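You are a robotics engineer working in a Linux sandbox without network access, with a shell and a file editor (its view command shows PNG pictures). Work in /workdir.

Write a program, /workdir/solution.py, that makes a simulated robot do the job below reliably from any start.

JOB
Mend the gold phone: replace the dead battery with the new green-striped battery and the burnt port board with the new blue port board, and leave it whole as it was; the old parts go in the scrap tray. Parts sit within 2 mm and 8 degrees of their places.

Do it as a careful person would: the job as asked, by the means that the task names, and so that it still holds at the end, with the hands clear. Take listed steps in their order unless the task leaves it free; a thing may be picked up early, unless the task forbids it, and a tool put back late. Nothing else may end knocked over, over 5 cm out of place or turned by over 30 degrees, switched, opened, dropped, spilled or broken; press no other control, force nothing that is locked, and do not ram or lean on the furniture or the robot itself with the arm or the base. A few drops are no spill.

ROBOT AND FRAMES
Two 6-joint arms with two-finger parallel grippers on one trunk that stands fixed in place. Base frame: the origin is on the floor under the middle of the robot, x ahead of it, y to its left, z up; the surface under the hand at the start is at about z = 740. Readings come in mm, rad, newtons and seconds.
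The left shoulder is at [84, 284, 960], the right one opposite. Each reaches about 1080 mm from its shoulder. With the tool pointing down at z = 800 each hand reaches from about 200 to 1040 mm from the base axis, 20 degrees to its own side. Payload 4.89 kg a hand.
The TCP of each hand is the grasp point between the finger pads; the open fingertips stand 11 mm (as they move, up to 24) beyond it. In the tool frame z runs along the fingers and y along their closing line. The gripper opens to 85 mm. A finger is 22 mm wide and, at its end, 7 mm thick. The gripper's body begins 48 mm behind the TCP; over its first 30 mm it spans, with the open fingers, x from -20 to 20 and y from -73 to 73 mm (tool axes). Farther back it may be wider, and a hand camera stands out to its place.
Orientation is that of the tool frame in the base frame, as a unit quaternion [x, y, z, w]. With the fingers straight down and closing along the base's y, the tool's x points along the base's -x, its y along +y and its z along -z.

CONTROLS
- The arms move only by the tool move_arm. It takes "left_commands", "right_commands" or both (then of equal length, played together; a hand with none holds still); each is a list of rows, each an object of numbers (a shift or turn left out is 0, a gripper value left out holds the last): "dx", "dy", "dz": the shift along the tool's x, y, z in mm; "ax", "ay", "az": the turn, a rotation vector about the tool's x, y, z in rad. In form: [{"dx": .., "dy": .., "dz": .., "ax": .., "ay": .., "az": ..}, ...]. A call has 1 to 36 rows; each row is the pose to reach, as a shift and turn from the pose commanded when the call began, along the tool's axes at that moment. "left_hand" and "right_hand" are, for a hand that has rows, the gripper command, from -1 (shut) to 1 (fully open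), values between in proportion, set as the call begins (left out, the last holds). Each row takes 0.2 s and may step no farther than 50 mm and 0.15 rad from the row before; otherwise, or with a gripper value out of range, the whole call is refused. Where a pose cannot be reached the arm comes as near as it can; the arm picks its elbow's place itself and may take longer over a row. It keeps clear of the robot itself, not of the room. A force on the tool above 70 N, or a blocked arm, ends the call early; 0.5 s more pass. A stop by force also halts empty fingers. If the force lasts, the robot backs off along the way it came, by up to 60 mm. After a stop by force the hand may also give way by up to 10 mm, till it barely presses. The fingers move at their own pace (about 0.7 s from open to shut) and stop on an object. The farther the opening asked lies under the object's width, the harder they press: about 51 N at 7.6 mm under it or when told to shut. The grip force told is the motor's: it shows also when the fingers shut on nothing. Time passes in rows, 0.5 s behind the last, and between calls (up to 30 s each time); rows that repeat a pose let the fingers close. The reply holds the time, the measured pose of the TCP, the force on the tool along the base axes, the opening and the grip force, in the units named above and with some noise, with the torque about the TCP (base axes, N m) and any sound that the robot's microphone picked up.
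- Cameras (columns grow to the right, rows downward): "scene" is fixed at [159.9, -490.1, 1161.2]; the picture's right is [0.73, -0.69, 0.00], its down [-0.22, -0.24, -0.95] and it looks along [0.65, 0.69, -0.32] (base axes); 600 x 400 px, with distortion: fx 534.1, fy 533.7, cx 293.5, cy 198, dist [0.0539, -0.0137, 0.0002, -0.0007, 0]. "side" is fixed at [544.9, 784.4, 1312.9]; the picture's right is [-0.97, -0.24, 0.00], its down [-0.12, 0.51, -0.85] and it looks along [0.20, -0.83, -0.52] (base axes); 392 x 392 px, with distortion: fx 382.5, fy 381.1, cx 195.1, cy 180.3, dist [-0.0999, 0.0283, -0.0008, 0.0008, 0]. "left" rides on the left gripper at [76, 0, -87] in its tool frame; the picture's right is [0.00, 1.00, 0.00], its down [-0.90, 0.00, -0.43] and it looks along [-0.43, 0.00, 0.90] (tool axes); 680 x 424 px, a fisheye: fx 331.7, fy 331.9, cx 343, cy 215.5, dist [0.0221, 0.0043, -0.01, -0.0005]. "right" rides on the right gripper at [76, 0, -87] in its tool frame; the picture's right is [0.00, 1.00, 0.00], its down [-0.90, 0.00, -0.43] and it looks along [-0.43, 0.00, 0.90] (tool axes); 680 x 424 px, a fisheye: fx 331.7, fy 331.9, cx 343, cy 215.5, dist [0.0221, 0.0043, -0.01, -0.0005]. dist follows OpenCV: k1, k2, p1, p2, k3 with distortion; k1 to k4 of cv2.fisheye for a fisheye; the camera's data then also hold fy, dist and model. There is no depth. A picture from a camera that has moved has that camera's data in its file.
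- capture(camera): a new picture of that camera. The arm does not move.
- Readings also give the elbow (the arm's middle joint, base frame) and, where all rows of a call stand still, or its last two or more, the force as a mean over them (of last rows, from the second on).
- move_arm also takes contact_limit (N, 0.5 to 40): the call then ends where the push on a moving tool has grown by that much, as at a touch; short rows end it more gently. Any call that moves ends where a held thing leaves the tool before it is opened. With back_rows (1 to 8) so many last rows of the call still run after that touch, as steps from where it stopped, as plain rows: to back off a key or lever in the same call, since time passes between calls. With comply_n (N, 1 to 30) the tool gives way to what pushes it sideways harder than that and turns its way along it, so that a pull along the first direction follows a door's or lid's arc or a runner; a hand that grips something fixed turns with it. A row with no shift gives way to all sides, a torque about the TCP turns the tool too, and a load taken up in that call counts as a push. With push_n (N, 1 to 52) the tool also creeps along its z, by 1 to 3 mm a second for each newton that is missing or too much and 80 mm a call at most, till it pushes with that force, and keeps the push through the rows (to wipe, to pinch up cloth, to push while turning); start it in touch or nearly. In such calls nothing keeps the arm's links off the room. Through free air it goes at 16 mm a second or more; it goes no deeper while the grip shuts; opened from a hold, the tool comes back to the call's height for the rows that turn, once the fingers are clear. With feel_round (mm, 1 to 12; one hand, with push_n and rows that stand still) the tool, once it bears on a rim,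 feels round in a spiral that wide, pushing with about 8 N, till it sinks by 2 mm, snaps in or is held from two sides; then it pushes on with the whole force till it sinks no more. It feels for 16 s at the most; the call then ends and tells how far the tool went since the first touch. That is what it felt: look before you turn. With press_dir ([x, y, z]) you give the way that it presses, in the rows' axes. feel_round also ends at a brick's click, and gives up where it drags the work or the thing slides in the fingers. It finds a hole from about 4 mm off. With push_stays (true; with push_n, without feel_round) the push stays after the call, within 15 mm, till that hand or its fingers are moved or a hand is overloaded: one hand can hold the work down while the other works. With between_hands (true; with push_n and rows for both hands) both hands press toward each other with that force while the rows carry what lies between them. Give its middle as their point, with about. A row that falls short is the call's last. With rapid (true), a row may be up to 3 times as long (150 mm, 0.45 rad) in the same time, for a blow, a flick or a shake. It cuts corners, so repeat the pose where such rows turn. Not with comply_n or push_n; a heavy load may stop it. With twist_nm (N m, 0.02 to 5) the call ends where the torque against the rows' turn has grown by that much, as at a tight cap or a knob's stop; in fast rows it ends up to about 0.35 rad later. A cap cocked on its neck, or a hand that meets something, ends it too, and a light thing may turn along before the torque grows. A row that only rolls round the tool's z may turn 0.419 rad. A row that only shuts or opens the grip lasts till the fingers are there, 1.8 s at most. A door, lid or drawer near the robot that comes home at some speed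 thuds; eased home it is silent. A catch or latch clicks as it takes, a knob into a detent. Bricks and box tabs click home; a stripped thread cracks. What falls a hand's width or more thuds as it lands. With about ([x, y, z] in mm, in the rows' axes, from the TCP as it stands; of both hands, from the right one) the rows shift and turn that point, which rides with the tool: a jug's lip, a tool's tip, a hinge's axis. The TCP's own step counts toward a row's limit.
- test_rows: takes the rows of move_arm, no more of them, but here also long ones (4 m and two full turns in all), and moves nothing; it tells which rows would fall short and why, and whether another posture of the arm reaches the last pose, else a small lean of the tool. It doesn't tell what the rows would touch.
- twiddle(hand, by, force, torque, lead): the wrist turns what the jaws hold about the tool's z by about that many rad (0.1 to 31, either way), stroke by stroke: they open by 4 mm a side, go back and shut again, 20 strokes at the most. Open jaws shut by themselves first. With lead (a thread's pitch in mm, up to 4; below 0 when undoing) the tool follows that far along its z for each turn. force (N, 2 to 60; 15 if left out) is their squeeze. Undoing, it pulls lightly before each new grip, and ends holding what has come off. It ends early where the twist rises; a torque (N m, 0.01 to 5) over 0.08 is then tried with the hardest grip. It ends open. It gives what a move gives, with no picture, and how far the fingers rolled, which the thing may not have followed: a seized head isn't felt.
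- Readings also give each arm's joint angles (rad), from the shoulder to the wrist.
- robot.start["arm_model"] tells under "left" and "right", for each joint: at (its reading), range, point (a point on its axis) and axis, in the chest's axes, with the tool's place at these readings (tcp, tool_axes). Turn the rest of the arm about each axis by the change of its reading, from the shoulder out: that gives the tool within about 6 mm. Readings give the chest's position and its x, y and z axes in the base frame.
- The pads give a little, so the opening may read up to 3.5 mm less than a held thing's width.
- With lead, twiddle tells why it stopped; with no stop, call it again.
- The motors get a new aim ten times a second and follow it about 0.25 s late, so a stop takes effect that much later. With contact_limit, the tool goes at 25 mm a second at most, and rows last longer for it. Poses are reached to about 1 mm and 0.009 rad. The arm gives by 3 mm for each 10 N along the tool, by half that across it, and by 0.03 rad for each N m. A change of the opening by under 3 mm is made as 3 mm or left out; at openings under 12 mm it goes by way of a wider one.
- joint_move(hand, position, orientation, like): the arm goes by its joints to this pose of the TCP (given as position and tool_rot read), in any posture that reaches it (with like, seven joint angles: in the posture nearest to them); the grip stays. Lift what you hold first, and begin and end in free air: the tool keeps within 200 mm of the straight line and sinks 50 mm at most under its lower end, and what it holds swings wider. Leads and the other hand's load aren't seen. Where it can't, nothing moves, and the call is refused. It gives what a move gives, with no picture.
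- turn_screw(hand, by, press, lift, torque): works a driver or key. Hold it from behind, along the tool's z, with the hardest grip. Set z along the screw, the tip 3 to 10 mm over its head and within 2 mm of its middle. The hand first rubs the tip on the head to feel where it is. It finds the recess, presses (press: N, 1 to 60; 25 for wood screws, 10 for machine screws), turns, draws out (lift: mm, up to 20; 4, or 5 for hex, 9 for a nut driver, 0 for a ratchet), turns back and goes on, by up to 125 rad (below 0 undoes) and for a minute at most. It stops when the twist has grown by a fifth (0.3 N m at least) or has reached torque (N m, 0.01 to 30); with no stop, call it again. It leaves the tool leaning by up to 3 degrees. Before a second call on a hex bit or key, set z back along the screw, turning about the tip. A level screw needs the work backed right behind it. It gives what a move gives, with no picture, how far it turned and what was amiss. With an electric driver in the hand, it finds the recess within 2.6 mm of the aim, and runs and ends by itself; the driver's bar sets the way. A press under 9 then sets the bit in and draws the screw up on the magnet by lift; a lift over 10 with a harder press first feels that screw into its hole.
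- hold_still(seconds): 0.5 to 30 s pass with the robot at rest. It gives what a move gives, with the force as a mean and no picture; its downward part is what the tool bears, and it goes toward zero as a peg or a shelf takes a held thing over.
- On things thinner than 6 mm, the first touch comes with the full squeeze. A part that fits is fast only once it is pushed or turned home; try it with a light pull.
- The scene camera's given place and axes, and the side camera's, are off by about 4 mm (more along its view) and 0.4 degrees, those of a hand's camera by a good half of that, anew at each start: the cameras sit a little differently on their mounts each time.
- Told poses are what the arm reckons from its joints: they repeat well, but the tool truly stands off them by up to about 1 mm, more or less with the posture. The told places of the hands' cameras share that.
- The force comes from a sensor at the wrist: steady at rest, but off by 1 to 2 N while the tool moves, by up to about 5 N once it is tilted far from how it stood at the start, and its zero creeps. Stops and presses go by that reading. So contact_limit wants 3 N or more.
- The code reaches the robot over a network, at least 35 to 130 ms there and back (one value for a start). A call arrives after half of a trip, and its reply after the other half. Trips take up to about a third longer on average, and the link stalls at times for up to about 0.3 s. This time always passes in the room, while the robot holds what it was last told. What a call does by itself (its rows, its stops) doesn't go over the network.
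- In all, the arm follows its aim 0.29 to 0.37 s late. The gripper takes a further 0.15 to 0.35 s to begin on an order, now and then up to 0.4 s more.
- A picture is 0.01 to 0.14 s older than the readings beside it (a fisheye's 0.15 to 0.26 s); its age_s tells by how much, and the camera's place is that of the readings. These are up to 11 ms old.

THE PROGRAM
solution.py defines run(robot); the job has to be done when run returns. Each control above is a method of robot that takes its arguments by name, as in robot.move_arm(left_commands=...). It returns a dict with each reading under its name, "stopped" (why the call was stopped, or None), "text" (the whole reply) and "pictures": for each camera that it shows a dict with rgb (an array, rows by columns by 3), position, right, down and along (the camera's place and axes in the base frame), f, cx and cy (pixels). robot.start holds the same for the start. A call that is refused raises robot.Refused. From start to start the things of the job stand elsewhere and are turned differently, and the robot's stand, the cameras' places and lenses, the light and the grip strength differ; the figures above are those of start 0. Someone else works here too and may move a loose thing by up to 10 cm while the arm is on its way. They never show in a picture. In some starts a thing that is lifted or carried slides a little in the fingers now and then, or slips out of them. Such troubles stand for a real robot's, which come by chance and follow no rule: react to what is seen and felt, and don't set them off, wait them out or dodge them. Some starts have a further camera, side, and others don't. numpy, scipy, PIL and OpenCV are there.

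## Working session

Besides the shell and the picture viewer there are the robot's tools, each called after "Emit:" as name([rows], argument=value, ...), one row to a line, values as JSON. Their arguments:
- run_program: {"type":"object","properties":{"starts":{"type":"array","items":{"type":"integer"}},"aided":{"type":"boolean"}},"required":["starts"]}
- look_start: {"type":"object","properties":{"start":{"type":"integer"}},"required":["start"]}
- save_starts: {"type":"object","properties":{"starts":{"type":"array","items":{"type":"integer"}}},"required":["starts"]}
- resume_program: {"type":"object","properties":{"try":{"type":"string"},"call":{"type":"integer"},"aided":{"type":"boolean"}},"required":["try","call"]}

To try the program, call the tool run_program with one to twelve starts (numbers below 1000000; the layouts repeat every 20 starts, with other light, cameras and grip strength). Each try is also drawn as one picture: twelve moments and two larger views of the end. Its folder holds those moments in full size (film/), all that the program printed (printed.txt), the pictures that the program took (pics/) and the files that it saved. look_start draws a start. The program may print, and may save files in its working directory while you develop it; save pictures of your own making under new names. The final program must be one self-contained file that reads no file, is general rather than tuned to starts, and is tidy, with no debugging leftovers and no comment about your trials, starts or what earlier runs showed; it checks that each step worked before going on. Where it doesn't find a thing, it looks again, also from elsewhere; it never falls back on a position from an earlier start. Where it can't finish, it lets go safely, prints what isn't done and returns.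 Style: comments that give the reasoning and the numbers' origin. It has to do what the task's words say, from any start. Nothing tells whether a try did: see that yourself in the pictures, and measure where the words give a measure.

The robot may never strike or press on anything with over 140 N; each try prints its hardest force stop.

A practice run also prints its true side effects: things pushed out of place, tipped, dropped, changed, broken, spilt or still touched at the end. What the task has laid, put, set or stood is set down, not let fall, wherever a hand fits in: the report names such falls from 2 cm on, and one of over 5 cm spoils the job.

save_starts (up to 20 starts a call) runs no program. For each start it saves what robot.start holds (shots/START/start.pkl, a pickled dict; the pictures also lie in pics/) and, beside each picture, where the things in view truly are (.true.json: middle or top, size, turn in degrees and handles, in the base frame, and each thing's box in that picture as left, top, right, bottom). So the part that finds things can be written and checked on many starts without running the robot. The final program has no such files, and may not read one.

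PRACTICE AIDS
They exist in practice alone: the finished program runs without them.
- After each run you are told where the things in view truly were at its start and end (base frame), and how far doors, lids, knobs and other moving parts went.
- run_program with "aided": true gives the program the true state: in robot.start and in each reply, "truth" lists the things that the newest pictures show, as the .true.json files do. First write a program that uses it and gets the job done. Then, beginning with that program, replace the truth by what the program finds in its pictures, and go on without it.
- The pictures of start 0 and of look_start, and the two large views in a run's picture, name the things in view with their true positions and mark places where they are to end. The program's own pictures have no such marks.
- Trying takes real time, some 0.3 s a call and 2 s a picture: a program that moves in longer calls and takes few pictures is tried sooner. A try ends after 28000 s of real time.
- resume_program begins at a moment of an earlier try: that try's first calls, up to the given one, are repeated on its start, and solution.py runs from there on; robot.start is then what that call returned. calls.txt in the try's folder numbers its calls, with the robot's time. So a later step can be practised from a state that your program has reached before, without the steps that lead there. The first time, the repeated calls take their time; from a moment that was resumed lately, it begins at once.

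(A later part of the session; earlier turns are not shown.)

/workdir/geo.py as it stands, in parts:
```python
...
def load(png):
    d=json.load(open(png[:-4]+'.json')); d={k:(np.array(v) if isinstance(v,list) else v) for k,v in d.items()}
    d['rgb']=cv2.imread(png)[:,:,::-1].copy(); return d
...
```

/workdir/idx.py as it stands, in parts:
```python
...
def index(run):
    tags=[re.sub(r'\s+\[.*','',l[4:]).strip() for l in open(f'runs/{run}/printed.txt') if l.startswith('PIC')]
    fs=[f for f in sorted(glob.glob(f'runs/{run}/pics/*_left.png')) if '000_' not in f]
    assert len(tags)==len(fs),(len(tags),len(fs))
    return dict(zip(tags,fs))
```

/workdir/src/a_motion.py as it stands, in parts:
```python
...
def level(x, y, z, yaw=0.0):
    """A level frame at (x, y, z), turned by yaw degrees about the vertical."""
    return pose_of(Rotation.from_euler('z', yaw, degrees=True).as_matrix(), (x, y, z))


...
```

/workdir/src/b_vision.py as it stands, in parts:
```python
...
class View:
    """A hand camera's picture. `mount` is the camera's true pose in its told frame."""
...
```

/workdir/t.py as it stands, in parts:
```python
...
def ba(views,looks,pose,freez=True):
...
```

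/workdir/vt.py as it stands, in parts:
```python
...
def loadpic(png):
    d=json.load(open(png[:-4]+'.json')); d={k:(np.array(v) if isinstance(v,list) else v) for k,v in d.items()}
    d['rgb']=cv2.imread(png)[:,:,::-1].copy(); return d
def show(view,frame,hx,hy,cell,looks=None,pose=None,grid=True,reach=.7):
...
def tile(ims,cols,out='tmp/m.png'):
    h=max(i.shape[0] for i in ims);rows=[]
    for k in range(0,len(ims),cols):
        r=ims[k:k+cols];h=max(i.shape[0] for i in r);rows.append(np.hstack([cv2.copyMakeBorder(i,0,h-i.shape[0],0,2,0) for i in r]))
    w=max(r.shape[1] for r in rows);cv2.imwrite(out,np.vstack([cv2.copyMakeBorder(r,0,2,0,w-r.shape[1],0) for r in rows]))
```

```bash
cd /workdir; cat src/b_vision.py; cat src/dev.py; cat src/collect.py
```

```text
# ---------------------------------------------------------------- seeing

class View:
    """A hand camera's picture. `mount` is the camera's true pose in its told frame."""

    def __init__(self, picture, mount=np.eye(4)):
        self.picture = picture
        self.rgb = np.asarray(picture['rgb'], np.float32)
        axes = np.column_stack([picture[key] for key in ('right', 'down', 'along')])
        self.told = pose_of(Rotation.from_matrix(axes).as_matrix(), picture['position'])
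        self.camera = self.told @ mount

    def pixels(self, points, camera=None):
        """Where points of the base frame show, by OpenCV's fisheye model."""
        lens = self.picture
        x, y, z = np.moveaxis(apply(inverse(self.camera if camera is None else camera), points), -1, 0)
        off_axis = np.hypot(x, y) + 1e-9
        angle = np.arctan2(off_axis, z)
        scale = angle * np.polyval([*lens['dist'][::-1], 1.0], angle ** 2) / off_axis
        scale[angle > 1.1] = 1e3    # beyond the lens's round field: send it off the picture
        return np.stack([lens['cx'] + lens['f'] * scale * x, lens['cy'] + lens['fy'] * scale * y], -1)

    def colours(self, grid):
        """The colours at a 2-D grid of points; black where they are out of view."""
        where = np.clip(self.pixels(grid), -1e4, 1e4).astype(np.float32)
        return cv2.remap(self.rgb, where[..., 0], where[..., 1], cv2.INTER_CUBIC)

    def plan(self, frame, half_x, half_y, cell):
        """The plane z = 0 of the frame as a map: rows run along its x, columns along its y."""
        return self.colours(apply(frame, grid_of(half_x, half_y, cell)))


def grid_of(half_x, half_y, cell):
    x, y = (cell * np.arange(-round(half / cell), round(half / cell) + 1) for half in (half_x, half_y))
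    return np.stack([*np.meshgrid(x, y, indexing='ij'), np.zeros((len(x), len(y)))], -1)


class Looks:
    """A thing seen from above, as coloured rectangles (x0, x1, y0, y1, z, colour), later ones on top.

    `solids` have side walls and make the outline; `prints` lie flat on them and have sharp
    borders; `stains` (text, speckles) only tint the template.
    """

    def __init__(self, solids, prints=(), stains=()):
        self.patches = [*solids, *stains, *prints]
        bounds = np.array([patch[:4] for patch in solids], float)
        self.half = np.abs(bounds).reshape(-1, 2, 2).max(axis=(0, 2))
        self.radius = float(np.hypot(*self.half))
        points, normals, solid = [], [], []
        for patch in [*solids, *prints]:
            x0, x1, y0, y1, z, _ = patch
            corners = np.array([(x0, y0, z), (x1, y0, z), (x1, y1, z), (x0, y1, z)], float)
            for a, b in zip(corners, np.roll(corners, -1, axis=0)):
                length = np.linalg.norm(b - a)
                # Corners are rounded or blurred, so an eighth is left out at each end.
                for share in np.linspace(0.13, 0.87, int(np.clip(length / 1.2, 3, 30))):
                    points.append(a + share * (b - a))
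                    normals.append(np.cross(b - a, (0, 0, 1)) / length)
                    solid.append(patch in solids)
        points, normals = np.array(points), np.array(normals)
        inside, outside = self.paint(points - 0.2 * normals), self.paint(points + 0.2 * normals)
        shows = np.isnan(outside[:, 0]) | (np.abs(outside - inside).sum(axis=1) > 40)
        self.points, self.normals, self.solid = points[shows], normals[shows], np.array(solid)[shows]
        self.step = (outside - inside)[shows]    # NaN on the outline: any ground may lie there

    def paint(self, points, ground=np.nan):
        colours = np.empty(points.shape, np.float32)
        colours[...] = ground
        x, y = points[..., 0], points[..., 1]
        for x0, x1, y0, y1, _, colour in self.patches:
            colours[(x >= x0) & (x <= x1) & (y >= y0) & (y <= y1)] = colour
        return colours


def find_edges(view, looks, pose, reach):
    """Seek each edge of the model along its normal: (indices, offsets in mm, weights)."""
    points, normals = apply(pose, looks.points), looks.normals @ pose[:3, :3].T
    sight = view.camera[:3, 3] - points
    # A wall that faces the camera shows as a second edge; up to a slope of 0.08 it is too thin to matter.
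    use = np.flatnonzero(~looks.solid | ((sight * normals).sum(axis=1) < 0.08 * sight[:, 2]))
    points, normals = points[use], normals[use]
    tick = 0.1
    offsets = tick * np.arange(-round(reach / tick) - 10, round(reach / tick) + 11)
    lines = points[:, None] + offsets[None, :, None] * normals[:, None]
    along = np.cross(normals, pose[:3, 2])[:, None]
    profile = np.mean([view.colours(lines + side * along) for side in (-0.4, 0.0, 0.4)], axis=0)
    # The slope is smoothed over 0.3 mm, about one pixel at the working distance.
    slope = np.gradient(cv2.GaussianBlur(profile, (19, 1), 0.3 / tick), tick, axis=1)[:, 10:-10]
    step = looks.step[use]
    known = ~np.isnan(step[:, 0])
    strength = np.linalg.norm(slope, axis=2)
    way = step[known] / np.linalg.norm(step[known], axis=1, keepdims=True)
    strength[known] = np.einsum('ijk,ik->ij', slope[known], way)
    offsets = offsets[10:-10]
    peaks = np.zeros_like(strength)
    middle = strength[:, 1:-1]
    peaks[:, 1:-1] = middle * ((middle > strength[:, :-2]) & (middle >= strength[:, 2:]))
    best = np.argmax(peaks * np.exp(-0.5 * (offsets / reach) ** 2), axis=1)
    rows = np.arange(len(use))
    height = peaks[rows, best]
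    # Grain alone makes slopes of about 10 grey levels a mm.
    found = (height > 14) & (profile.min(axis=(1, 2)) > 0)
    rows, best, height = rows[found], best[found], height[found]
    left, right = strength[rows, best - 1], strength[rows, best + 1]
    fine = 0.5 * tick * (left - right) / (left + right - 2 * height)
    return use[found], offsets[best] + fine, np.minimum(height / 60, 1.0), len(use)


def fit(view, looks, pose, reaches=(1.6, 1.0, 0.7)):
    """Slide and turn the model in its plane onto the edges: (pose, share of the edges that agree)."""
    for reach in reaches:
        index, offset, weight, sought = find_edges(view, looks, pose, reach)
        point, normal = looks.points[index], looks.normals[index]
        lever = np.column_stack([normal[:, :2], np.cross(point, normal)[:, 2] / looks.radius])
        change = np.zeros(3)
        for _ in range(8):
            miss = offset - lever @ change
            trust = weight / (1 + (miss / (0.25 * reach)) ** 2) ** 2
            # The small diagonal keeps a direction that no edge shows where it was.
            change = np.linalg.solve(lever.T * trust @ lever + 0.05 * np.eye(3), lever.T * trust @ offset)
        pose = pose @ level(change[0], change[1], 0.0, np.degrees(change[2] / looks.radius))
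    return pose, np.sum(np.abs(offset - lever @ change) < 0.4) / max(sought, 1)
VERBOSE = False
def trace(arm, reply, leg, limits):
    if VERBOSE:
        print('    mv', np.round(leg[-1][:3, 3], 1), '->', reply[arm.side + '_position'], 'F', arm.force, 'w', arm.opening, arm.squeeze, limits, reply['stopped'] or '', [l for l in reply['text'].splitlines() if l.startswith('heard')])
def truth_of(reply):
    t = reply['truth']; t = t['things'] if isinstance(t, dict) else t
    return {x['name']: x for x in t}
# name: (u, v, top above deck, height, grip u, grip v, depth, yaw, pitch, width, opening)
P = dict(
 shell=(0,0,8.3,8.3, 0,0,6.5,0,0,58,68),
 speaker=(-49,0,7.15,5, 0,0,4.3,0,0,46,54),
 guard=(45,0,7.15,5, 0,0,4.3,0,0,48,56),
 retainer=(31,1.3,5.9,4, 7.7,0,3.2,0,0,45,53),
 ribbon=(-6,12,5.3,4, 0,-2.5,3.7,-90,-15,81,85),
 battery=(-5,0,4.5,4.5, 1,0,3.7,0,0,48,54),
 motor=(-48.3,-13,5.1,4, 0,-3.5,2.8,-90,0,14,19),
 board=(-49,0,4.9,4.9, -5.4,-5.0,3.7,-90,-10,8.8,14))
def grip_pose(n):
    u,v,top,h,gu,gv,d,yaw,pitch,w,op=P[n]
    R=hand_axes(yaw,pitch)
    return pose_of(R,np.array([gu,gv,-d])-R@[11*np.sign(pitch),0,fingertips(w)])
def snap(L,tag):
    r=L.robot.capture(camera='left');print('PIC',tag,r['taken'] if 'taken' in r else '',np.round(L.pose[:3,3],1));return r
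def top(L,x,y,z,yaw,tag,h=135,pitch=-20):
    R=hand_axes(yaw,pitch);g=pose_of(R,np.array([x,y,z+h])-R@[76,0,-87])
    L.move(at_height(L.aim,max(L.z,805)),at_height(g,max(805,g[2,3])),g,rest=2,opening=85);return snap(L,tag)
def run(robot):
    L=Arm(robot,'left');Rr=Arm(robot,'right')
    Rr.move(pose_of(hand_axes(0),(500,-500,1050)))
    R=hand_axes(0,-20)
    L.move(pose_of(R,np.array([680,150,1130])-R@[76,0,-87]),rest=2);T=truth_of(snap(L,'overview'))
    c=T['gold back shell']['centre'];ph=level(c[0],c[1],763.1)
    def survey(tag,full=False):
        top(L,c[0],c[1],768,0,tag+' 0')
        if full:
            top(L,c[0],c[1],768,90,tag+' 90');top(L,c[0],c[1],768,0,tag+' 0v',pitch=0,h=125)
            top(L,c[0],c[1],768,-90,tag+' -90');top(L,c[0],c[1]+50,768,-90,tag+' -90v',pitch=0,h=125)
            top(L,c[0]-50,c[1],768,0,tag+' 0b',pitch=0,h=125)
    for n in ('green-striped battery','blue port board'):
        t=T[n];top(L,*t['centre'][:2],758,t['yaw']+90,n);top(L,*t['centre'][:2],758,t['yaw'],n+' 90')
    t=T['scrap tray'];top(L,*t['centre'][:2],765,t['yaw']+90,'tray',h=170)
    survey('closed',True)
    spots=dict(shell=(550,c[1]+290),speaker=(600,c[1]+60),guard=(600,c[1]+140),retainer=(600,c[1]+210),ribbon=(500,c[1]+70),battery=(500,c[1]+150),motor=(520,c[1]+215),board=(470,c[1]+215))
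    for n in P:
        u,v,tp,h,gu,gv,d,yaw,pitch,w,op=P[n]
        seat=ph@level(u,v,tp);g=seat@grip_pose(n)
        L.move(at_height(L.aim,815),at_height(g,815),shifted(g,dz=10),opening=op,rest=2);snap(L,n+' hover')
        L.move(shifted(g,dz=3))
        L.move(shifted(g,dz=-2 if n in('motor','board') else 0),step=.5,contact_limit=3)
        L.sounds=[];L.set_opening(0);g1=L.pose.copy();snap(L,n+' gripped');w1=L.opening
        L.move(shifted(L.aim,dz=14),step=2,free=False)
        print(n,'grip',np.round(g1[:3,3]-g[:3,3],1),w1,'after pull',np.round(L.pose[:3,3]-g[:3,3],1),L.opening,L.squeeze,L.sounds)
        L.move(shifted(g,dz=20),rest=2);snap(L,n+' lifted')
        q=level(*spots[n],740+h)@grip_pose(n)
        L.move(at_height(q,g[2,3]+20),shifted(q,dz=3),rest=1);snap(L,n+' above mat')
        L.move(shifted(q,dz=-3),step=.5,contact_limit=3);print('   down',np.round(L.pose[:3,3]-q[:3,3],1),'height',round(h+L.z-q[2,3],1))
        L.set_opening(op);L.move(shifted(L.aim,dz=10),rest=2);snap(L,n+' parked hover')
        r=top(L,*spots[n],740+h,0,n+' parked top')
        print('   ',[(k,x.get('centre'),x.get('yaw'),x.get('tilt'),x.get('foot_top_z')) for k,x in truth_of(r).items() if 'centre' in x and np.hypot(x['centre'][0]-spots[n][0],x['centre'][1]-spots[n][1])<15])
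        survey('after '+n,n=='shell')
```

```bash
cd /workdir; cat vt.py idx.py t.py; ls runs/022_start0 runs/022_start0/pics | head -40
```

```text
import sys;sys.path.insert(0,'/workdir')
import json,os
from idx import *
exec(open('/workdir/src/a_motion.py').read());exec(open('/workdir/src/b_vision.py').read())
def loadpic(png):
    d=json.load(open(png[:-4]+'.json')); d={k:(np.array(v) if isinstance(v,list) else v) for k,v in d.items()}
    d['rgb']=cv2.imread(png)[:,:,::-1].copy(); return d
def show(view,frame,hx,hy,cell,looks=None,pose=None,grid=True,reach=.7):
    im=np.clip(view.plan(frame,hx,hy,cell),0,255).astype(np.uint8)[::-1,::-1,::-1].copy()
    H,W=im.shape[:2]
    def px(x,y): return (int(round((W-1)/2-y/cell)),int(round((H-1)/2-x/cell)))
    if grid:
        for g in range(-int(hx//5)*5,int(hx)+1,5):
            u,v=px(g,hy);cv2.line(im,(0,v),(6,v),(0,255,255),1);cv2.putText(im,str(g),(8,v+4),0,.35,(0,255,255),1)
        for g in range(-int(hy//5)*5,int(hy)+1,5):
            u,v=px(hx,g);cv2.line(im,(u,0),(u,6),(0,255,255),1)
            if g%10==0: cv2.putText(im,str(g),(u-8,18),0,.35,(0,255,255),1)
    if looks is not None:
        idx,off,w,n=find_edges(view,looks,pose,reach);o=dict(zip(idx,off))
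        P=apply(pose,looks.points);C=view.camera[:3,3]
        P=apply(inverse(frame),P);C=apply(inverse(frame),C);P=C+(P-C)*(C[2]/(C[2]-P[:,2]))[:,None]
        for i,p in enumerate(P):
            cv2.circle(im,px(p[0],p[1]),1,(255,0,255) if i not in o else (0,255,0) if abs(o[i])<.4 else (0,0,255),-1)
    return im
def tile(ims,cols,out='tmp/m.png'):
    h=max(i.shape[0] for i in ims);rows=[]
    for k in range(0,len(ims),cols):
        r=ims[k:k+cols];h=max(i.shape[0] for i in r);rows.append(np.hstack([cv2.copyMakeBorder(i,0,h-i.shape[0],0,2,0) for i in r]))
    w=max(r.shape[1] for r in rows);cv2.imwrite(out,np.vstack([cv2.copyMakeBorder(r,0,2,0,w-r.shape[1],0) for r in rows]))
import glob,re
def index(run):
    tags=[re.sub(r'\s+\[.*','',l[4:]).strip() for l in open(f'runs/{run}/printed.txt') if l.startswith('PIC')]
    fs=[f for f in sorted(glob.glob(f'runs/{run}/pics/*_left.png')) if '000_' not in f]
    assert len(tags)==len(fs),(len(tags),len(fs))
    return dict(zip(tags,fs))
from vt import *
GOLD=(195,155,85);BLACK=(35,35,38)
shell=Looks([(-63,63,-29,29,0,GOLD)],[(44.5,59,9,24,0,BLACK)])
def ba(views,looks,pose,freez=True):
    mount=np.eye(4);x=np.zeros(10)
    for it,reach in enumerate((6,3,1.2,.7)):
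        obs=[]
        for v in views:
            v.camera=v.told@mount
            p,q=fit(v,looks,pose,(reach,min(reach,2.5),min(reach,1.2)))
            i,o,w,n=find_edges(v,looks,p,min(reach,1.0))
            P=apply(p,looks.points[i]+o[:,None]*looks.normals[i]);T=np.cross(looks.normals[i],(0,0,1))@p[:3,:3].T
            a=v.pixels(P);t=v.pixels(P+.5*T)-a;nn=np.c_[-t[:,1],t[:,0]];nn/=np.linalg.norm(nn,axis=1)[:,None]
            obs.append((v,i,a,nn,w))
        def model(x): return pose_of(Rotation.from_rotvec(x[3:6]/100).as_matrix(),x[:3]),pose0@level(*x[6:10])
        if it==0: pose0=pose
        def res(x):
            m,p=model(x)
            return np.concatenate([w*((v.pixels(apply(p,looks.points[i]),v.told@m)-a)*nn).sum(1) for v,i,a,nn,w in obs]+[x[:3]/3,x[3:6]/.5,[x[8]*(.3 if freez else 30)]])
        r=least_squares(res,x,loss='soft_l1',f_scale=.5);x=r.x;mount,pose=model(x)
    for v in views:v.camera=v.told@mount
    return mount,pose,x,np.median(np.abs(r.fun))
if __name__=='__main__':
  ims=[]
  for s in (0,5,16,7):
    I=index(f'022_start{s}');y=247 if s==5 else 147
    V=[View(loadpic(I['closed '+t])) for t in ('0','90','-90','0v','-90v','0b')]
    for fz in (True,False):
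        m,p,x,e=ba(V,shell,level(739,y,771.4),fz)
        print(s,np.round(x,2),round(e,2))
        for v in V:
            q,sh=fit(v,shell,p);print('   ',np.round(q[:2,3]-p[:2,3],2),round(yaw_of(q),2),round(sh,2),end='')
        print()
    ims.append(show(V[0],p,70,35,.15,shell,p))
  tile(ims,4)
runs/022_start0:
calls.txt
film
film.png
pics
printed.txt
solution.py

runs/022_start0/pics:
000_left.json
000_left.png
000_right.json
000_right.png
000_scene.json
000_scene.png
000_side.json
000_side.png
006_left.json
006_left.png
008_left.json
008_left.png
011_left.json
011_left.png
013_left.json
013_left.png
016_left.json
016_left.png
018_left.json
018_left.png
021_left.json
021_left.png
023_left.json
023_left.png
026_left.json
026_left.png
028_left.json
028_left.png
031_left.json
031_left.png
033_left.json
```

View /workdir/runs/022_start0/film.png

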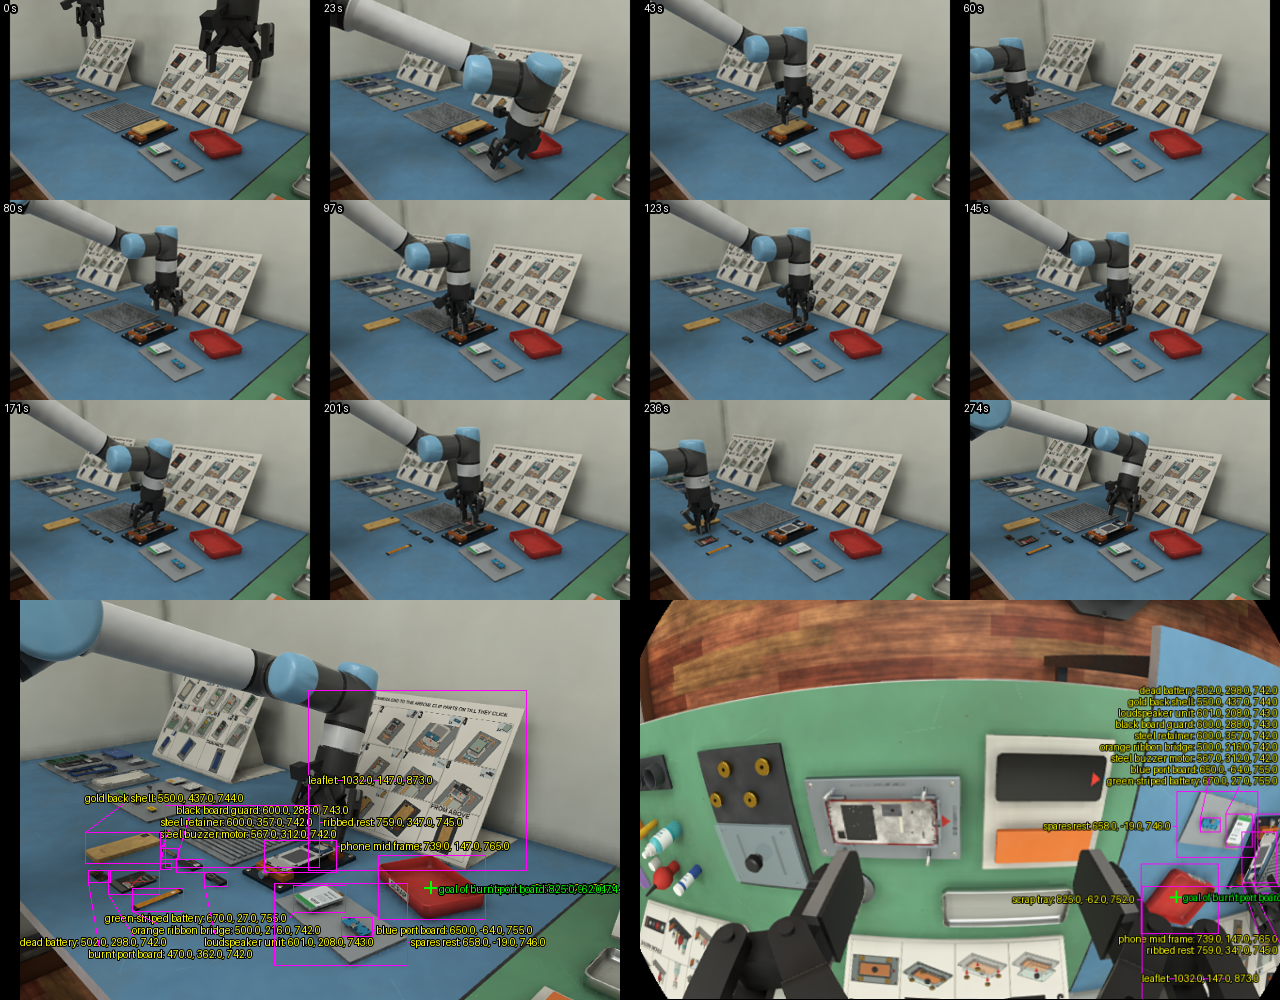

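```bash
cd /workdir; cat runs/022_start0/printed.txt | cut -c1-260; python t.py
```

```text
PIC overview  [ 721.2  149.7 1021.8]
PIC green-striped battery  [710.7  19.8 785.3]
PIC green-striped battery 90  [662.6 -14.  785.3]
PIC blue port board  [690.9 -70.9 785.6]
PIC blue port board 90  [ 642.8 -105.2  785.4]
PIC tray  [730.  -93.5 813.4]
PIC closed 0  [781.5 146.5 794.9]
PIC closed 90  [739.  188.8 795. ]
PIC closed 0v  [815.4 147.3 806.2]
PIC closed -90  [738.9 105.7 794.9]
PIC closed -90v  [739.7 121.  806.7]
PIC closed 0b  [764.3 146.8 805.7]
PIC shell hover  [739.  146.7 793.2]
PIC shell gripped  [739.3 146.7 783.9]
shell grip [ 0.3 -0.3  0.2] 58.0 after pull [-0.3  0.  14.5] 58.0 50.7 ['heard: pop']
PIC shell lifted  [738.7 147.2 803.8]
PIC shell above mat  [550.3 437.4 763. ]
   down [0.2 0.3 0.5] height 8.8
PIC shell parked hover  [550.4 437.1 771.3]
PIC shell parked top  [591.9 437.6 775.2]
    [('gold back shell', [550.0, 437.0, 744.0], -90.0, 0, [740.0, 748.0])]
PIC after shell 0  [781.2 147.2 795.6]
PIC after shell 90  [739.3 189.1 795.5]
PIC after shell 0v  [815.  147.3 805.4]
PIC after shell -90  [739.2 105.1 795.4]
PIC after shell -90v  [739.2 121.2 806.2]
PIC after shell 0b  [764.9 147.3 805.9]
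PIC speaker hover  [690.  147.4 797.1]
PIC speaker gripped  [689.7 146.7 787.4]
speaker grip [-0.3 -0.3  0.2] 46.0 after pull [ 0.  -0.3 14.3] 46.0 49.8 ['heard: pop']
PIC speaker lifted  [689.9 146.7 807.4]
PIC speaker above mat  [600.2 206.9 765.4]
   down [0.3 0.3 0.8] height 5.8
PIC speaker parked hover  [600.5 207.4 773.2]
PIC speaker parked top  [641.5 206.5 772.1]
    [('loudspeaker unit', [601.0, 208.0, 743.0], -90.0, 0, [740.0, 745.0])]
PIC after speaker 0  [780.6 146.7 795.9]
PIC guard hover  [783.8 146.9 797.2]
PIC guard gripped  [783.9 146.9 787. ]
guard grip [-0.1 -0.1  0. ] 48.0 after pull [ 0.3  0.2 14. ] 48.0 49.3 ['heard: pop']
PIC guard lifted  [784.2 147.2 807.2]
PIC guard above mat  [599.8 287.4 764.9]
   down [-0.2  0.6  0.8] height 5.8
PIC guard parked hover  [600.1 287.5 772.3]
PIC guard parked top  [642.1 286.5 771.9]
    [('black board guard', [600.0, 288.0, 743.0], -90.0, 0, [740.0, 745.0])]
PIC after guard 0  [780.9 146.3 795.1]
PIC retainer hover  [777.6 147.8 797. ]
PIC retainer gripped  [777.2 148.2 787.5]
retainer grip [-0.5 -0.1  0.3] 44.9 after pull [-0.8 -0.1 13.6] 44.9 49.9 ['heard: pop']
PIC retainer lifted  [777.  148.2 806.8]
PIC retainer above mat  [606.8 356.9 764.6]
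   down [-0.7 -0.6  0.8] height 4.8
PIC retainer parked hover  [607.1 356.7 773. ]
PIC retainer parked top  [641.7 357.2 771.3]
    [('steel retainer', [600.0, 357.0, 742.0], -90.0, 0, [740.0, 745.0])]
PIC after retainer 0  [781.9 147.4 795.4]
PIC ribbon hover  [733.2 164.1 788.9]
PIC ribbon gripped  [732.5 164.4 779.1]
ribbon grip [-0.5  0.4  0. ] 80.8 after pull [ 0.2 -0.1 14.1] 80.8 50.1 ['heard: pop']
PIC ribbon lifted  [733.1 164.1 799.2]
PIC ribbon above mat  [500.2 221.1 756.7]
   down [ 0.2 -1.   0.2] height 4.2
PIC ribbon parked hover  [500.1 221.  765.2]
PIC ribbon parked top  [541.3 217.3 771.7]
    [('orange ribbon bridge', [500.0, 216.0, 742.0], -90.0, 0, [740.0, 744.0])]
PIC after ribbon 0  [780.5 146.9 795.5]
PIC battery hover  [734.7 147.4 794.8]
PIC battery gripped  [734.9 146.9 784.7]
battery grip [-0.1 -0.1 -0.2] 48.0 after pull [-0.4 -0.1 13.6] 48.0 50.1 []
PIC battery lifted  [734.9 147.  805.2]
PIC battery above mat  [500.6 297.4 765.4]
   down [-0.4  0.1  0.7] height 5.2
PIC battery parked hover  [500.5 297.3 772. ]
PIC battery parked top  [541.5 296.5 771.5]
    [('dead battery', [502.0, 298.0, 742.0], -90.0, 0, [740.0, 745.0])]
PIC after battery 0  [781.4 147.  795.4]
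PIC motor hover  [690.5 129.9 799.3]
PIC motor gripped  [690.9 130.8 789.1]
motor grip [ 0.2  0.3 -0.1] 13.9 after pull [ 0.1  0.3 13.6] 13.9 50.7 []
PIC motor lifted  [690.8 130.7 809. ]
PIC motor above mat  [519.6 358.1 766.4]
   down [-0.3 -0.5  0.2] height 4.2
PIC motor parked hover  [520.  357.9 775.1]
PIC motor parked top  [561.9 362.  771. ]
    [('steel buzzer motor', [520.0, 362.0, 742.0], -89.0, 0, [740.0, 744.0])]
PIC after motor 0  [780.1 146.  794.7]
PIC board hover  [684.6 148.9 799.4]
PIC board gripped  [684.2 148.3 789.8]
board grip [-0.4 -0.4  0.2] 8.8 after pull [-0.4 -0.4 13.4] 8.8 51.1 []
PIC board lifted  [684.7 148.9 809.7]
PIC board above mat  [464.6 363.4 768.6]
   down [ 0.2 -0.5  0.4] height 5.3
PIC board parked hover  [464.9 363.1 777.1]
PIC board parked top  [511.4 362.  772.2]
    [('burnt port board', [470.0, 362.0, 742.0], -90.0, 0, [740.0, 745.0])]
PIC after board 0  [781.1 146.6 795.7]
0 [-1.52 -1.13 -1.86 -0.18  0.36 -0.48  1.03 -0.01 -0.76  0.15] 0.24
    [ 0.04 -0.04] 0.18 1.0    [0.1  0.01] 0.06 0.99    [-0.1  -0.07] 0.29 0.94    [-0.17 -0.02] 0.16 0.75    [ 0.14 -0.16] 0.2 1.0    [0.02 0.07] 0.13 0.95
0 [-1.47 -0.99 -2.21 -0.14  0.33 -0.48  1.01  0.   -0.39  0.14] 0.25
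    [ 0.09 -0.04] 0.17 1.0    [0.12 0.05] 0.06 0.99    [-0.09 -0.13] 0.28 0.94    [-0.24 -0.01] 0.15 0.75    [ 0.16 -0.08] 0.18 1.0    [-0.06  0.06] 0.12 0.95
5 [ 2.07 -0.96 -4.64 -0.15 -0.1  -0.6   0.48  1.46  1.84  0.39] 0.23
    [ 0.1  -0.34] 0.41 0.97    [-0.03  0.04] 0.53 1.0    [-0.01  0.09] 0.36 1.0    [-0.07  0.04] 0.3 0.75    [ 0.07 -0.14] 0.19 0.93    [-0.04  0.09] 0.42 0.99
5 [ 2.02 -1.06 -4.27 -0.16 -0.07 -0.6   0.5   1.45  1.46  0.39] 0.24
    [ 0.03 -0.34] 0.41 0.97    [-0.05  0.01] 0.53 1.0    [-0.02  0.15] 0.36 1.0    [-0.01  0.05] 0.3 0.75    [ 0.04 -0.21] 0.19 0.93    [0.03 0.1 ] 0.42 0.99
16 [ 0.78 -1.49 -2.24  0.74  0.13 -0.05 -0.56 -1.64  0.38  0.25] 0.25
    [-0.14  0.09] 0.14 0.98    [ 0.   -0.01] 0.24 0.87    [-0.03 -0.09] 0.27 0.91    [-0.18 -0.03] 0.2 0.72    [-0.    0.14] 0.04 1.0    [ 0.15 -0.09] 0.21 0.96
16 [ 0.73 -1.57 -1.91  0.73  0.16 -0.06 -0.54 -1.65  0.03  0.25] 0.25
    [-0.19  0.1 ] 0.14 0.98    [-0.01 -0.04] 0.24 0.87    [-0.04 -0.04] 0.27 0.91    [-0.11 -0.04] 0.2 0.72    [-0.02  0.06] 0.04 1.0    [ 0.22 -0.09] 0.22 0.96
7 [-3.04  0.47  4.2  -0.18 -0.81 -0.14  1.36 -0.6  -0.55  0.1 ] 0.27
    [ 0.02 -0.11] 0.1 0.92    [-0.03  0.03] 0.22 0.92    [0.08 0.14] 0.12 0.99    [-0.07 -0.02] 0.07 0.7    [ 0.07 -0.38] 0.04 1.0    [-0.1  -0.17] -0.09 0.89
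7 [-2.97  0.61  3.83 -0.14 -0.86 -0.14  1.34 -0.59 -0.16  0.1 ] 0.31
    [ 0.08 -0.12] 0.1 0.92    [-0.01  0.06] 0.22 0.92    [0.1  0.08] 0.12 0.99    [-0.15 -0.02] 0.07 0.7    [ 0.08 -0.29] 0.03 1.0    [-0.17 -0.18] -0.1 0.87
```

```bash
cd /workdir; cat > cal.py <<'EOF'
from t import *
import pickle
C={}
for s in (0,5,16,7):
    I=index(f'022_start{s}');y=247 if s==5 else 147
    V=[View(loadpic(I['closed '+t])) for t in ('0','90','-90','0v','-90v','0b')]
    m,p,x,e=ba(V,shell,level(739,y,771.4),True)
    C[s]=(m,p)
pickle.dump(C,open('tmp/cal.pkl','wb'))
EOF
python cal.py
cat > m1.py <<'EOF'
from vt import *
import pickle
C=pickle.load(open('tmp/cal.pkl','rb'))
ims=[]
for tag,z in (('after shell 0',7.15),('after guard 0',5.9),('after ribbon 0',4.5),('after battery 0',3),('after board 0',0)):
    acc=[]
    for s in (0,16,7,5):
        m,p=C[s];I=index(f'022_start{s}')
        v=View(loadpic(I[tag]),m);f=p@level(0,0,z-8.3)
        acc.append(show(v,f,66,32,.13).astype(float))
    ims.append(np.clip(255*(np.mean(acc[:3],0)/255)**.75,0,255).astype(np.uint8))
tile(ims[:3],3,'tmp/m.png');tile(ims[3:],3,'tmp/m2.png')
EOF
python m1.py
```

```text
(no output)
```

View /workdir/tmp/m.png

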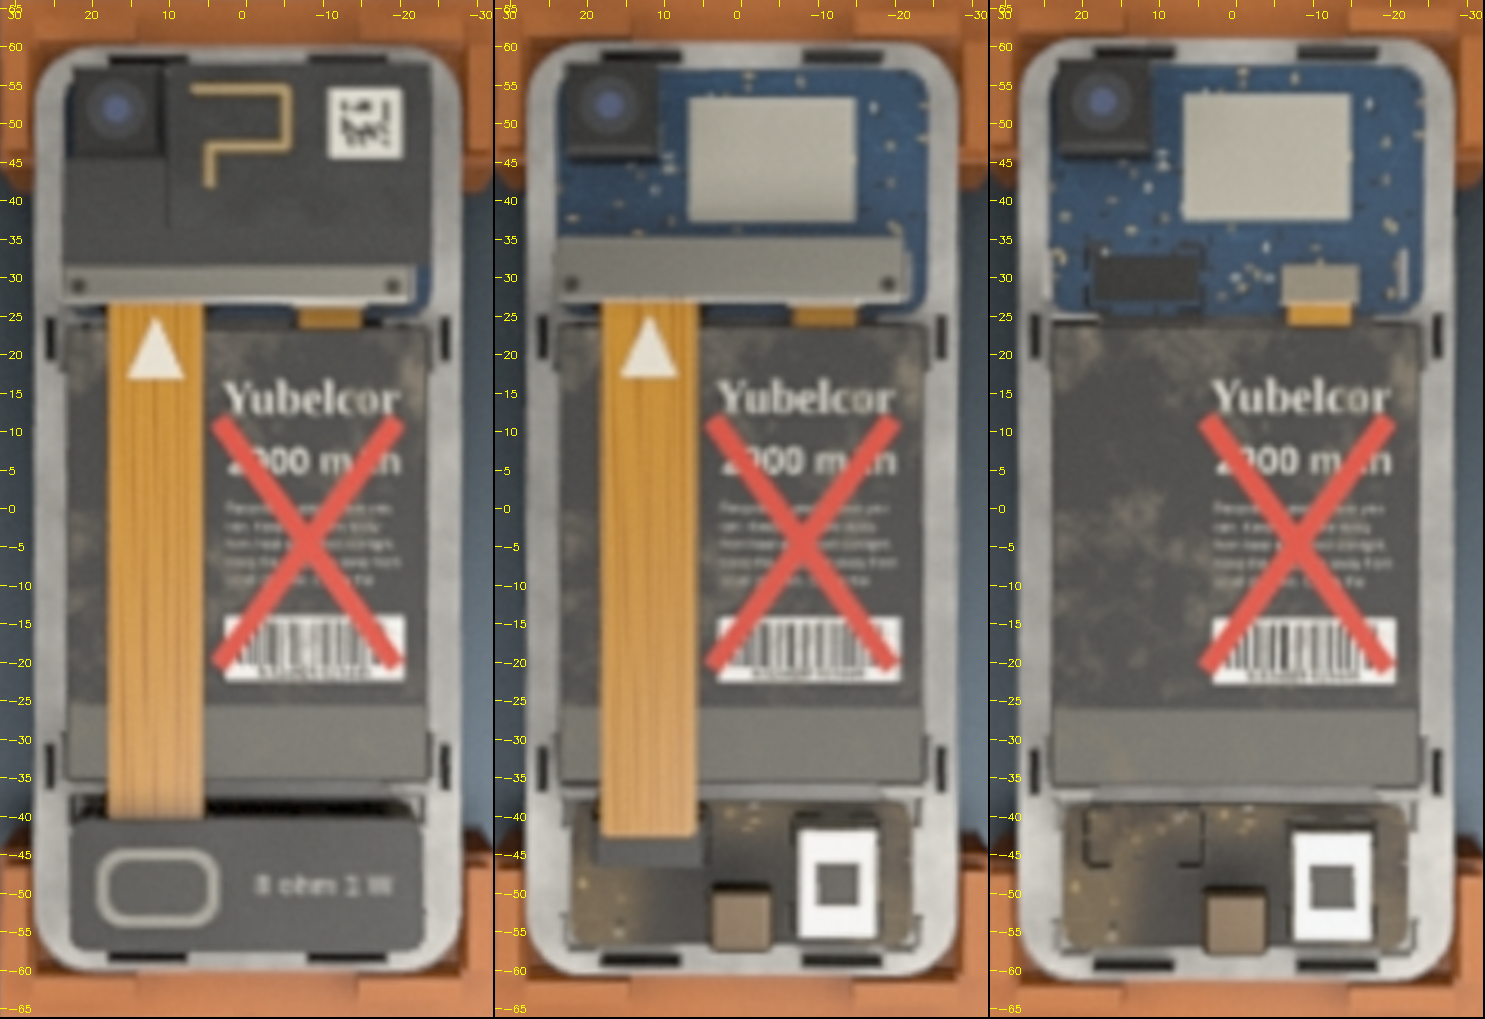

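View /workdir/tmp/m2.png

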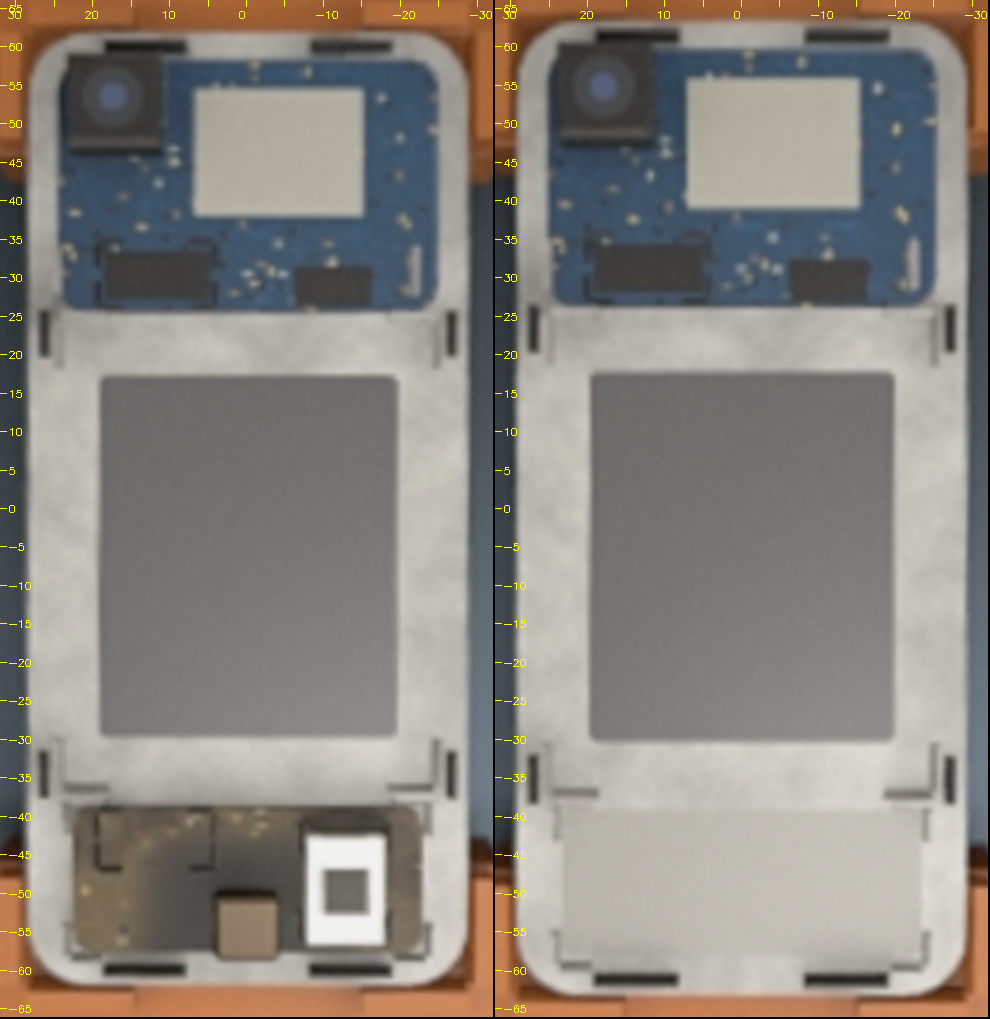

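```bash
cd /workdir; cat > m2.py <<'EOF'
from vt import *
import pickle
C=pickle.load(open('tmp/cal.pkl','rb'))
ims=[]
s=0;m,p=C[s];I=index(f'022_start{s}');c=147
spots=dict(shell=(550,c+290,8.3,66,32),speaker=(600,c+60,5.5,12,27),guard=(600,c+140,5.5,17,27),retainer=(600,c+210,4.7,8,27),ribbon=(500,c+70,4.1,44,12),battery=(500,c+150,4.7,42,28),motor=(520,c+215,4.1,12,12),board=(470,c+215,4.9,13,27))
for n in ('speaker','guard','retainer','motor','board','ribbon'):
    x,y,h,hx,hy=spots[n]
    v=View(loadpic(I[n+' parked top']),m)
    ims.append(show(v,level(x+1,y,740+h),hx,hy,.09))
a=np.vstack([cv2.copyMakeBorder(i,0,2,0,620-i.shape[1],0) for i in ims[:5]])
tile([a[:1000],a[950:],ims[5]],3)
EOF
python m2.py; grep -h "" runs/022_start0/pics/006_left.json | head -c 1500; ls shots/0; python - <<'EOF'
import json
for s in (0,5,16,7):
    t=json.load(open(f'/workdir/shots/{s}/pics/000_left.true.json')) if False else None
EOF
```

```text
{"position": [680.5, 150.2, 1129.1], "right": [0.0011, 1.0, -0.0009], "down": [0.9952, -0.001, 0.0977], "along": [0.0977, -0.0009, -0.9952], "f": 331.7, "cx": 343.0, "cy": 215.5, "fy": 331.9, "dist": [0.0221, 0.0043, -0.01, -0.0005], "model": "fisheye", "age_s": 0.222}
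pics
start.pkl
```

View /workdir/tmp/m.png

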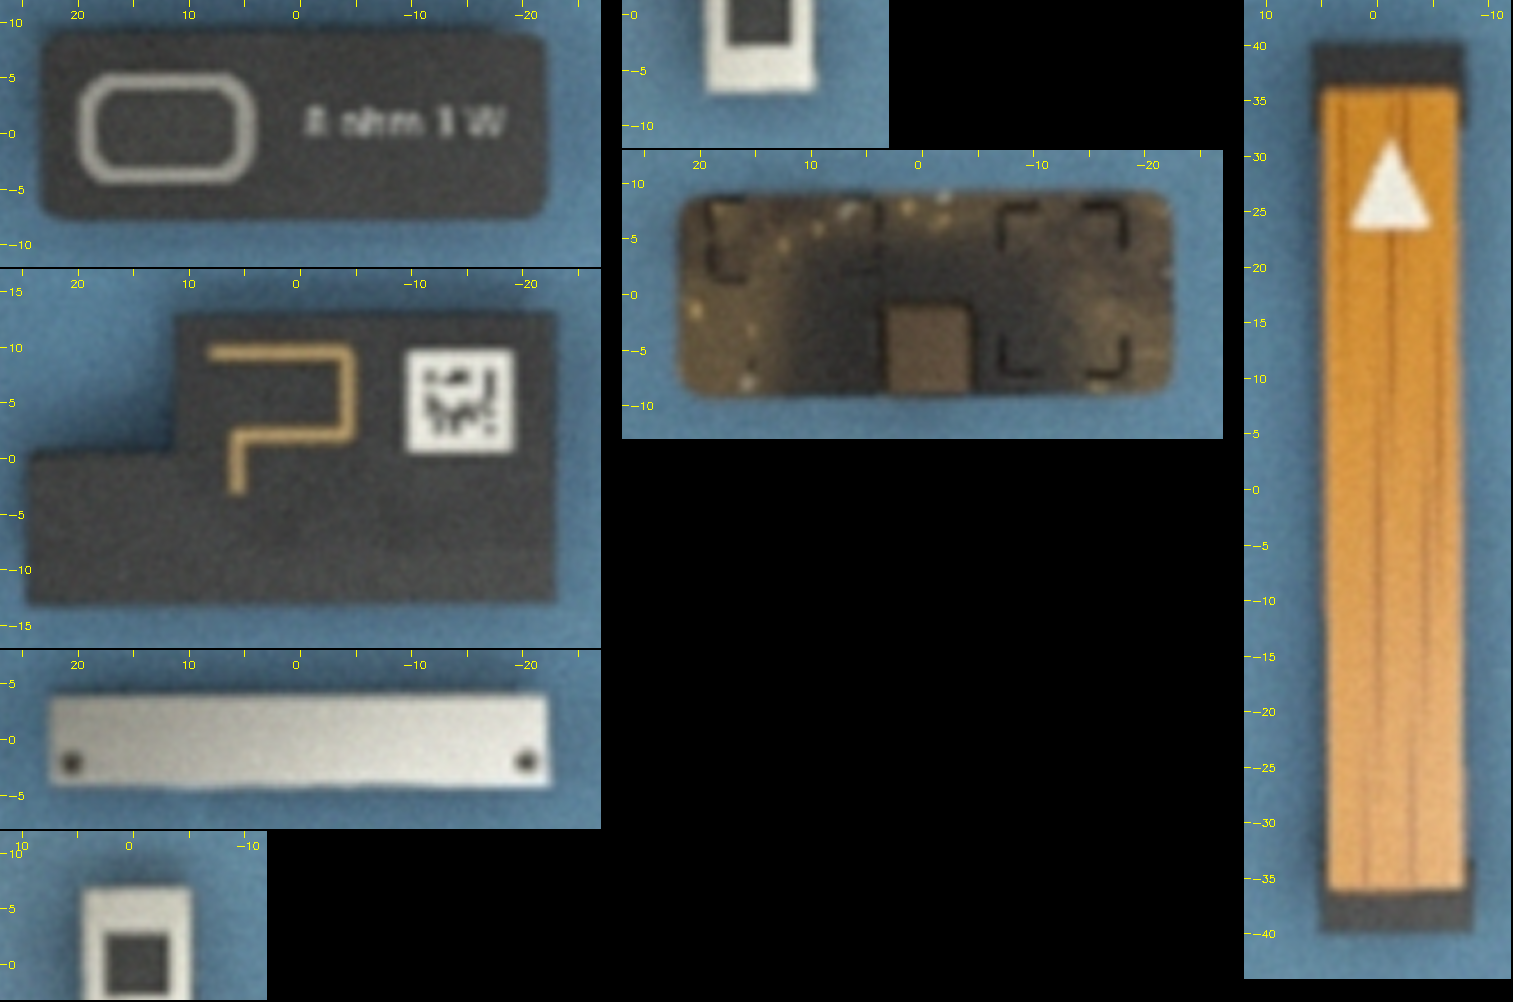

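```bash
cd /workdir; ls shots/0/pics; cat > tr.py <<'EOF'
import json,glob
def truth(s):
    T={}
    for f in glob.glob(f'/workdir/shots/{s%20}/pics/*.true.json'):
        t=json.load(open(f)); t=t['things'] if isinstance(t,dict) else t
        for x in t: T[x['name']]=x
    return T
EOF
cat > m3.py <<'EOF'
from vt import *
from tr import truth
import pickle
C=pickle.load(open('tmp/cal.pkl','rb'))
ims=[];b=[]
for s in (0,16):
    m,p=C[s];I=index(f'022_start{s}');T=truth(s)
    for n,hx,hy in (('green-striped battery',44,32),('blue port board',15,29)):
        t=T[n];print(t)
        v=View(loadpic(I[n]),m)
        (ims if hx>20 else b).append(show(v,level(*t['centre'][:2],758,t['yaw']+90),hx,hy,.11))
    print(T['scrap tray'],T['spares rest'])
tile(ims+b,2)
EOF
python m3.py
```

```text
000_left.json
000_left.png
000_left.true.json
000_right.json
000_right.png
000_right.true.json
000_scene.json
000_scene.png
000_scene.true.json
000_side.json
000_side.png
000_side.true.json
{'name': 'green-striped battery', 'centre': [670.0, 27.0, 755.0], 'size': [48.0, 68.0, 5.0], 'yaw': -100.0, 'tilt': 0, 'foot_top_z': [753.0, 758.0], 'box': [79, 111, 115, 163]}
{'name': 'blue port board', 'centre': [650.0, -64.0, 755.0], 'size': [46.0, 19.0, 5.0], 'yaw': -100.0, 'tilt': 0, 'foot_top_z': [753.0, 758.0], 'box': [46, 123, 69, 144]}
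{'name': 'scrap tray', 'centre': [825.0, -62.0, 752.0], 'size': [150.0, 110.0, 25.0], 'yaw': -112.0, 'tilt': 0, 'foot_top_z': [740.0, 765.0], 'box': [50, 188, 122, 275]} {'name': 'spares rest', 'centre': [658.0, -19.0, 746.0], 'size': [190.0, 100.0, 13.0], 'yaw': -100.0, 'tilt': 0, 'foot_top_z': [740.0, 753.0], 'box': [32, 79, 138, 179]}
{'name': 'green-striped battery', 'centre': [584.0, 0.0, 755.0], 'size': [48.0, 68.0, 5.0], 'yaw': -72.0, 'tilt': 0, 'foot_top_z': [753.0, 758.0], 'box': [71, 130, 119, 192]}
{'name': 'blue port board', 'centre': [609.0, -89.0, 755.0], 'size': [46.0, 19.0, 5.0], 'yaw': -72.0, 'tilt': 0, 'foot_top_z': [753.0, 758.0], 'box': [47, 173, 69, 196]}
{'name': 'scrap tray', 'centre': [811.0, -56.0, 752.0], 'size': [150.0, 110.0, 25.0], 'yaw': -100.0, 'tilt': 0, 'foot_top_z': [740.0, 765.0], 'box': [69, 260, 159, 339]} {'name': 'spares rest', 'centre': [595.0, -46.0, 746.0], 'size': [190.0, 100.0, 13.0], 'yaw': -72.0, 'tilt': 0, 'foot_top_z': [740.0, 753.0], 'box': [31, 103, 145, 222]}
```

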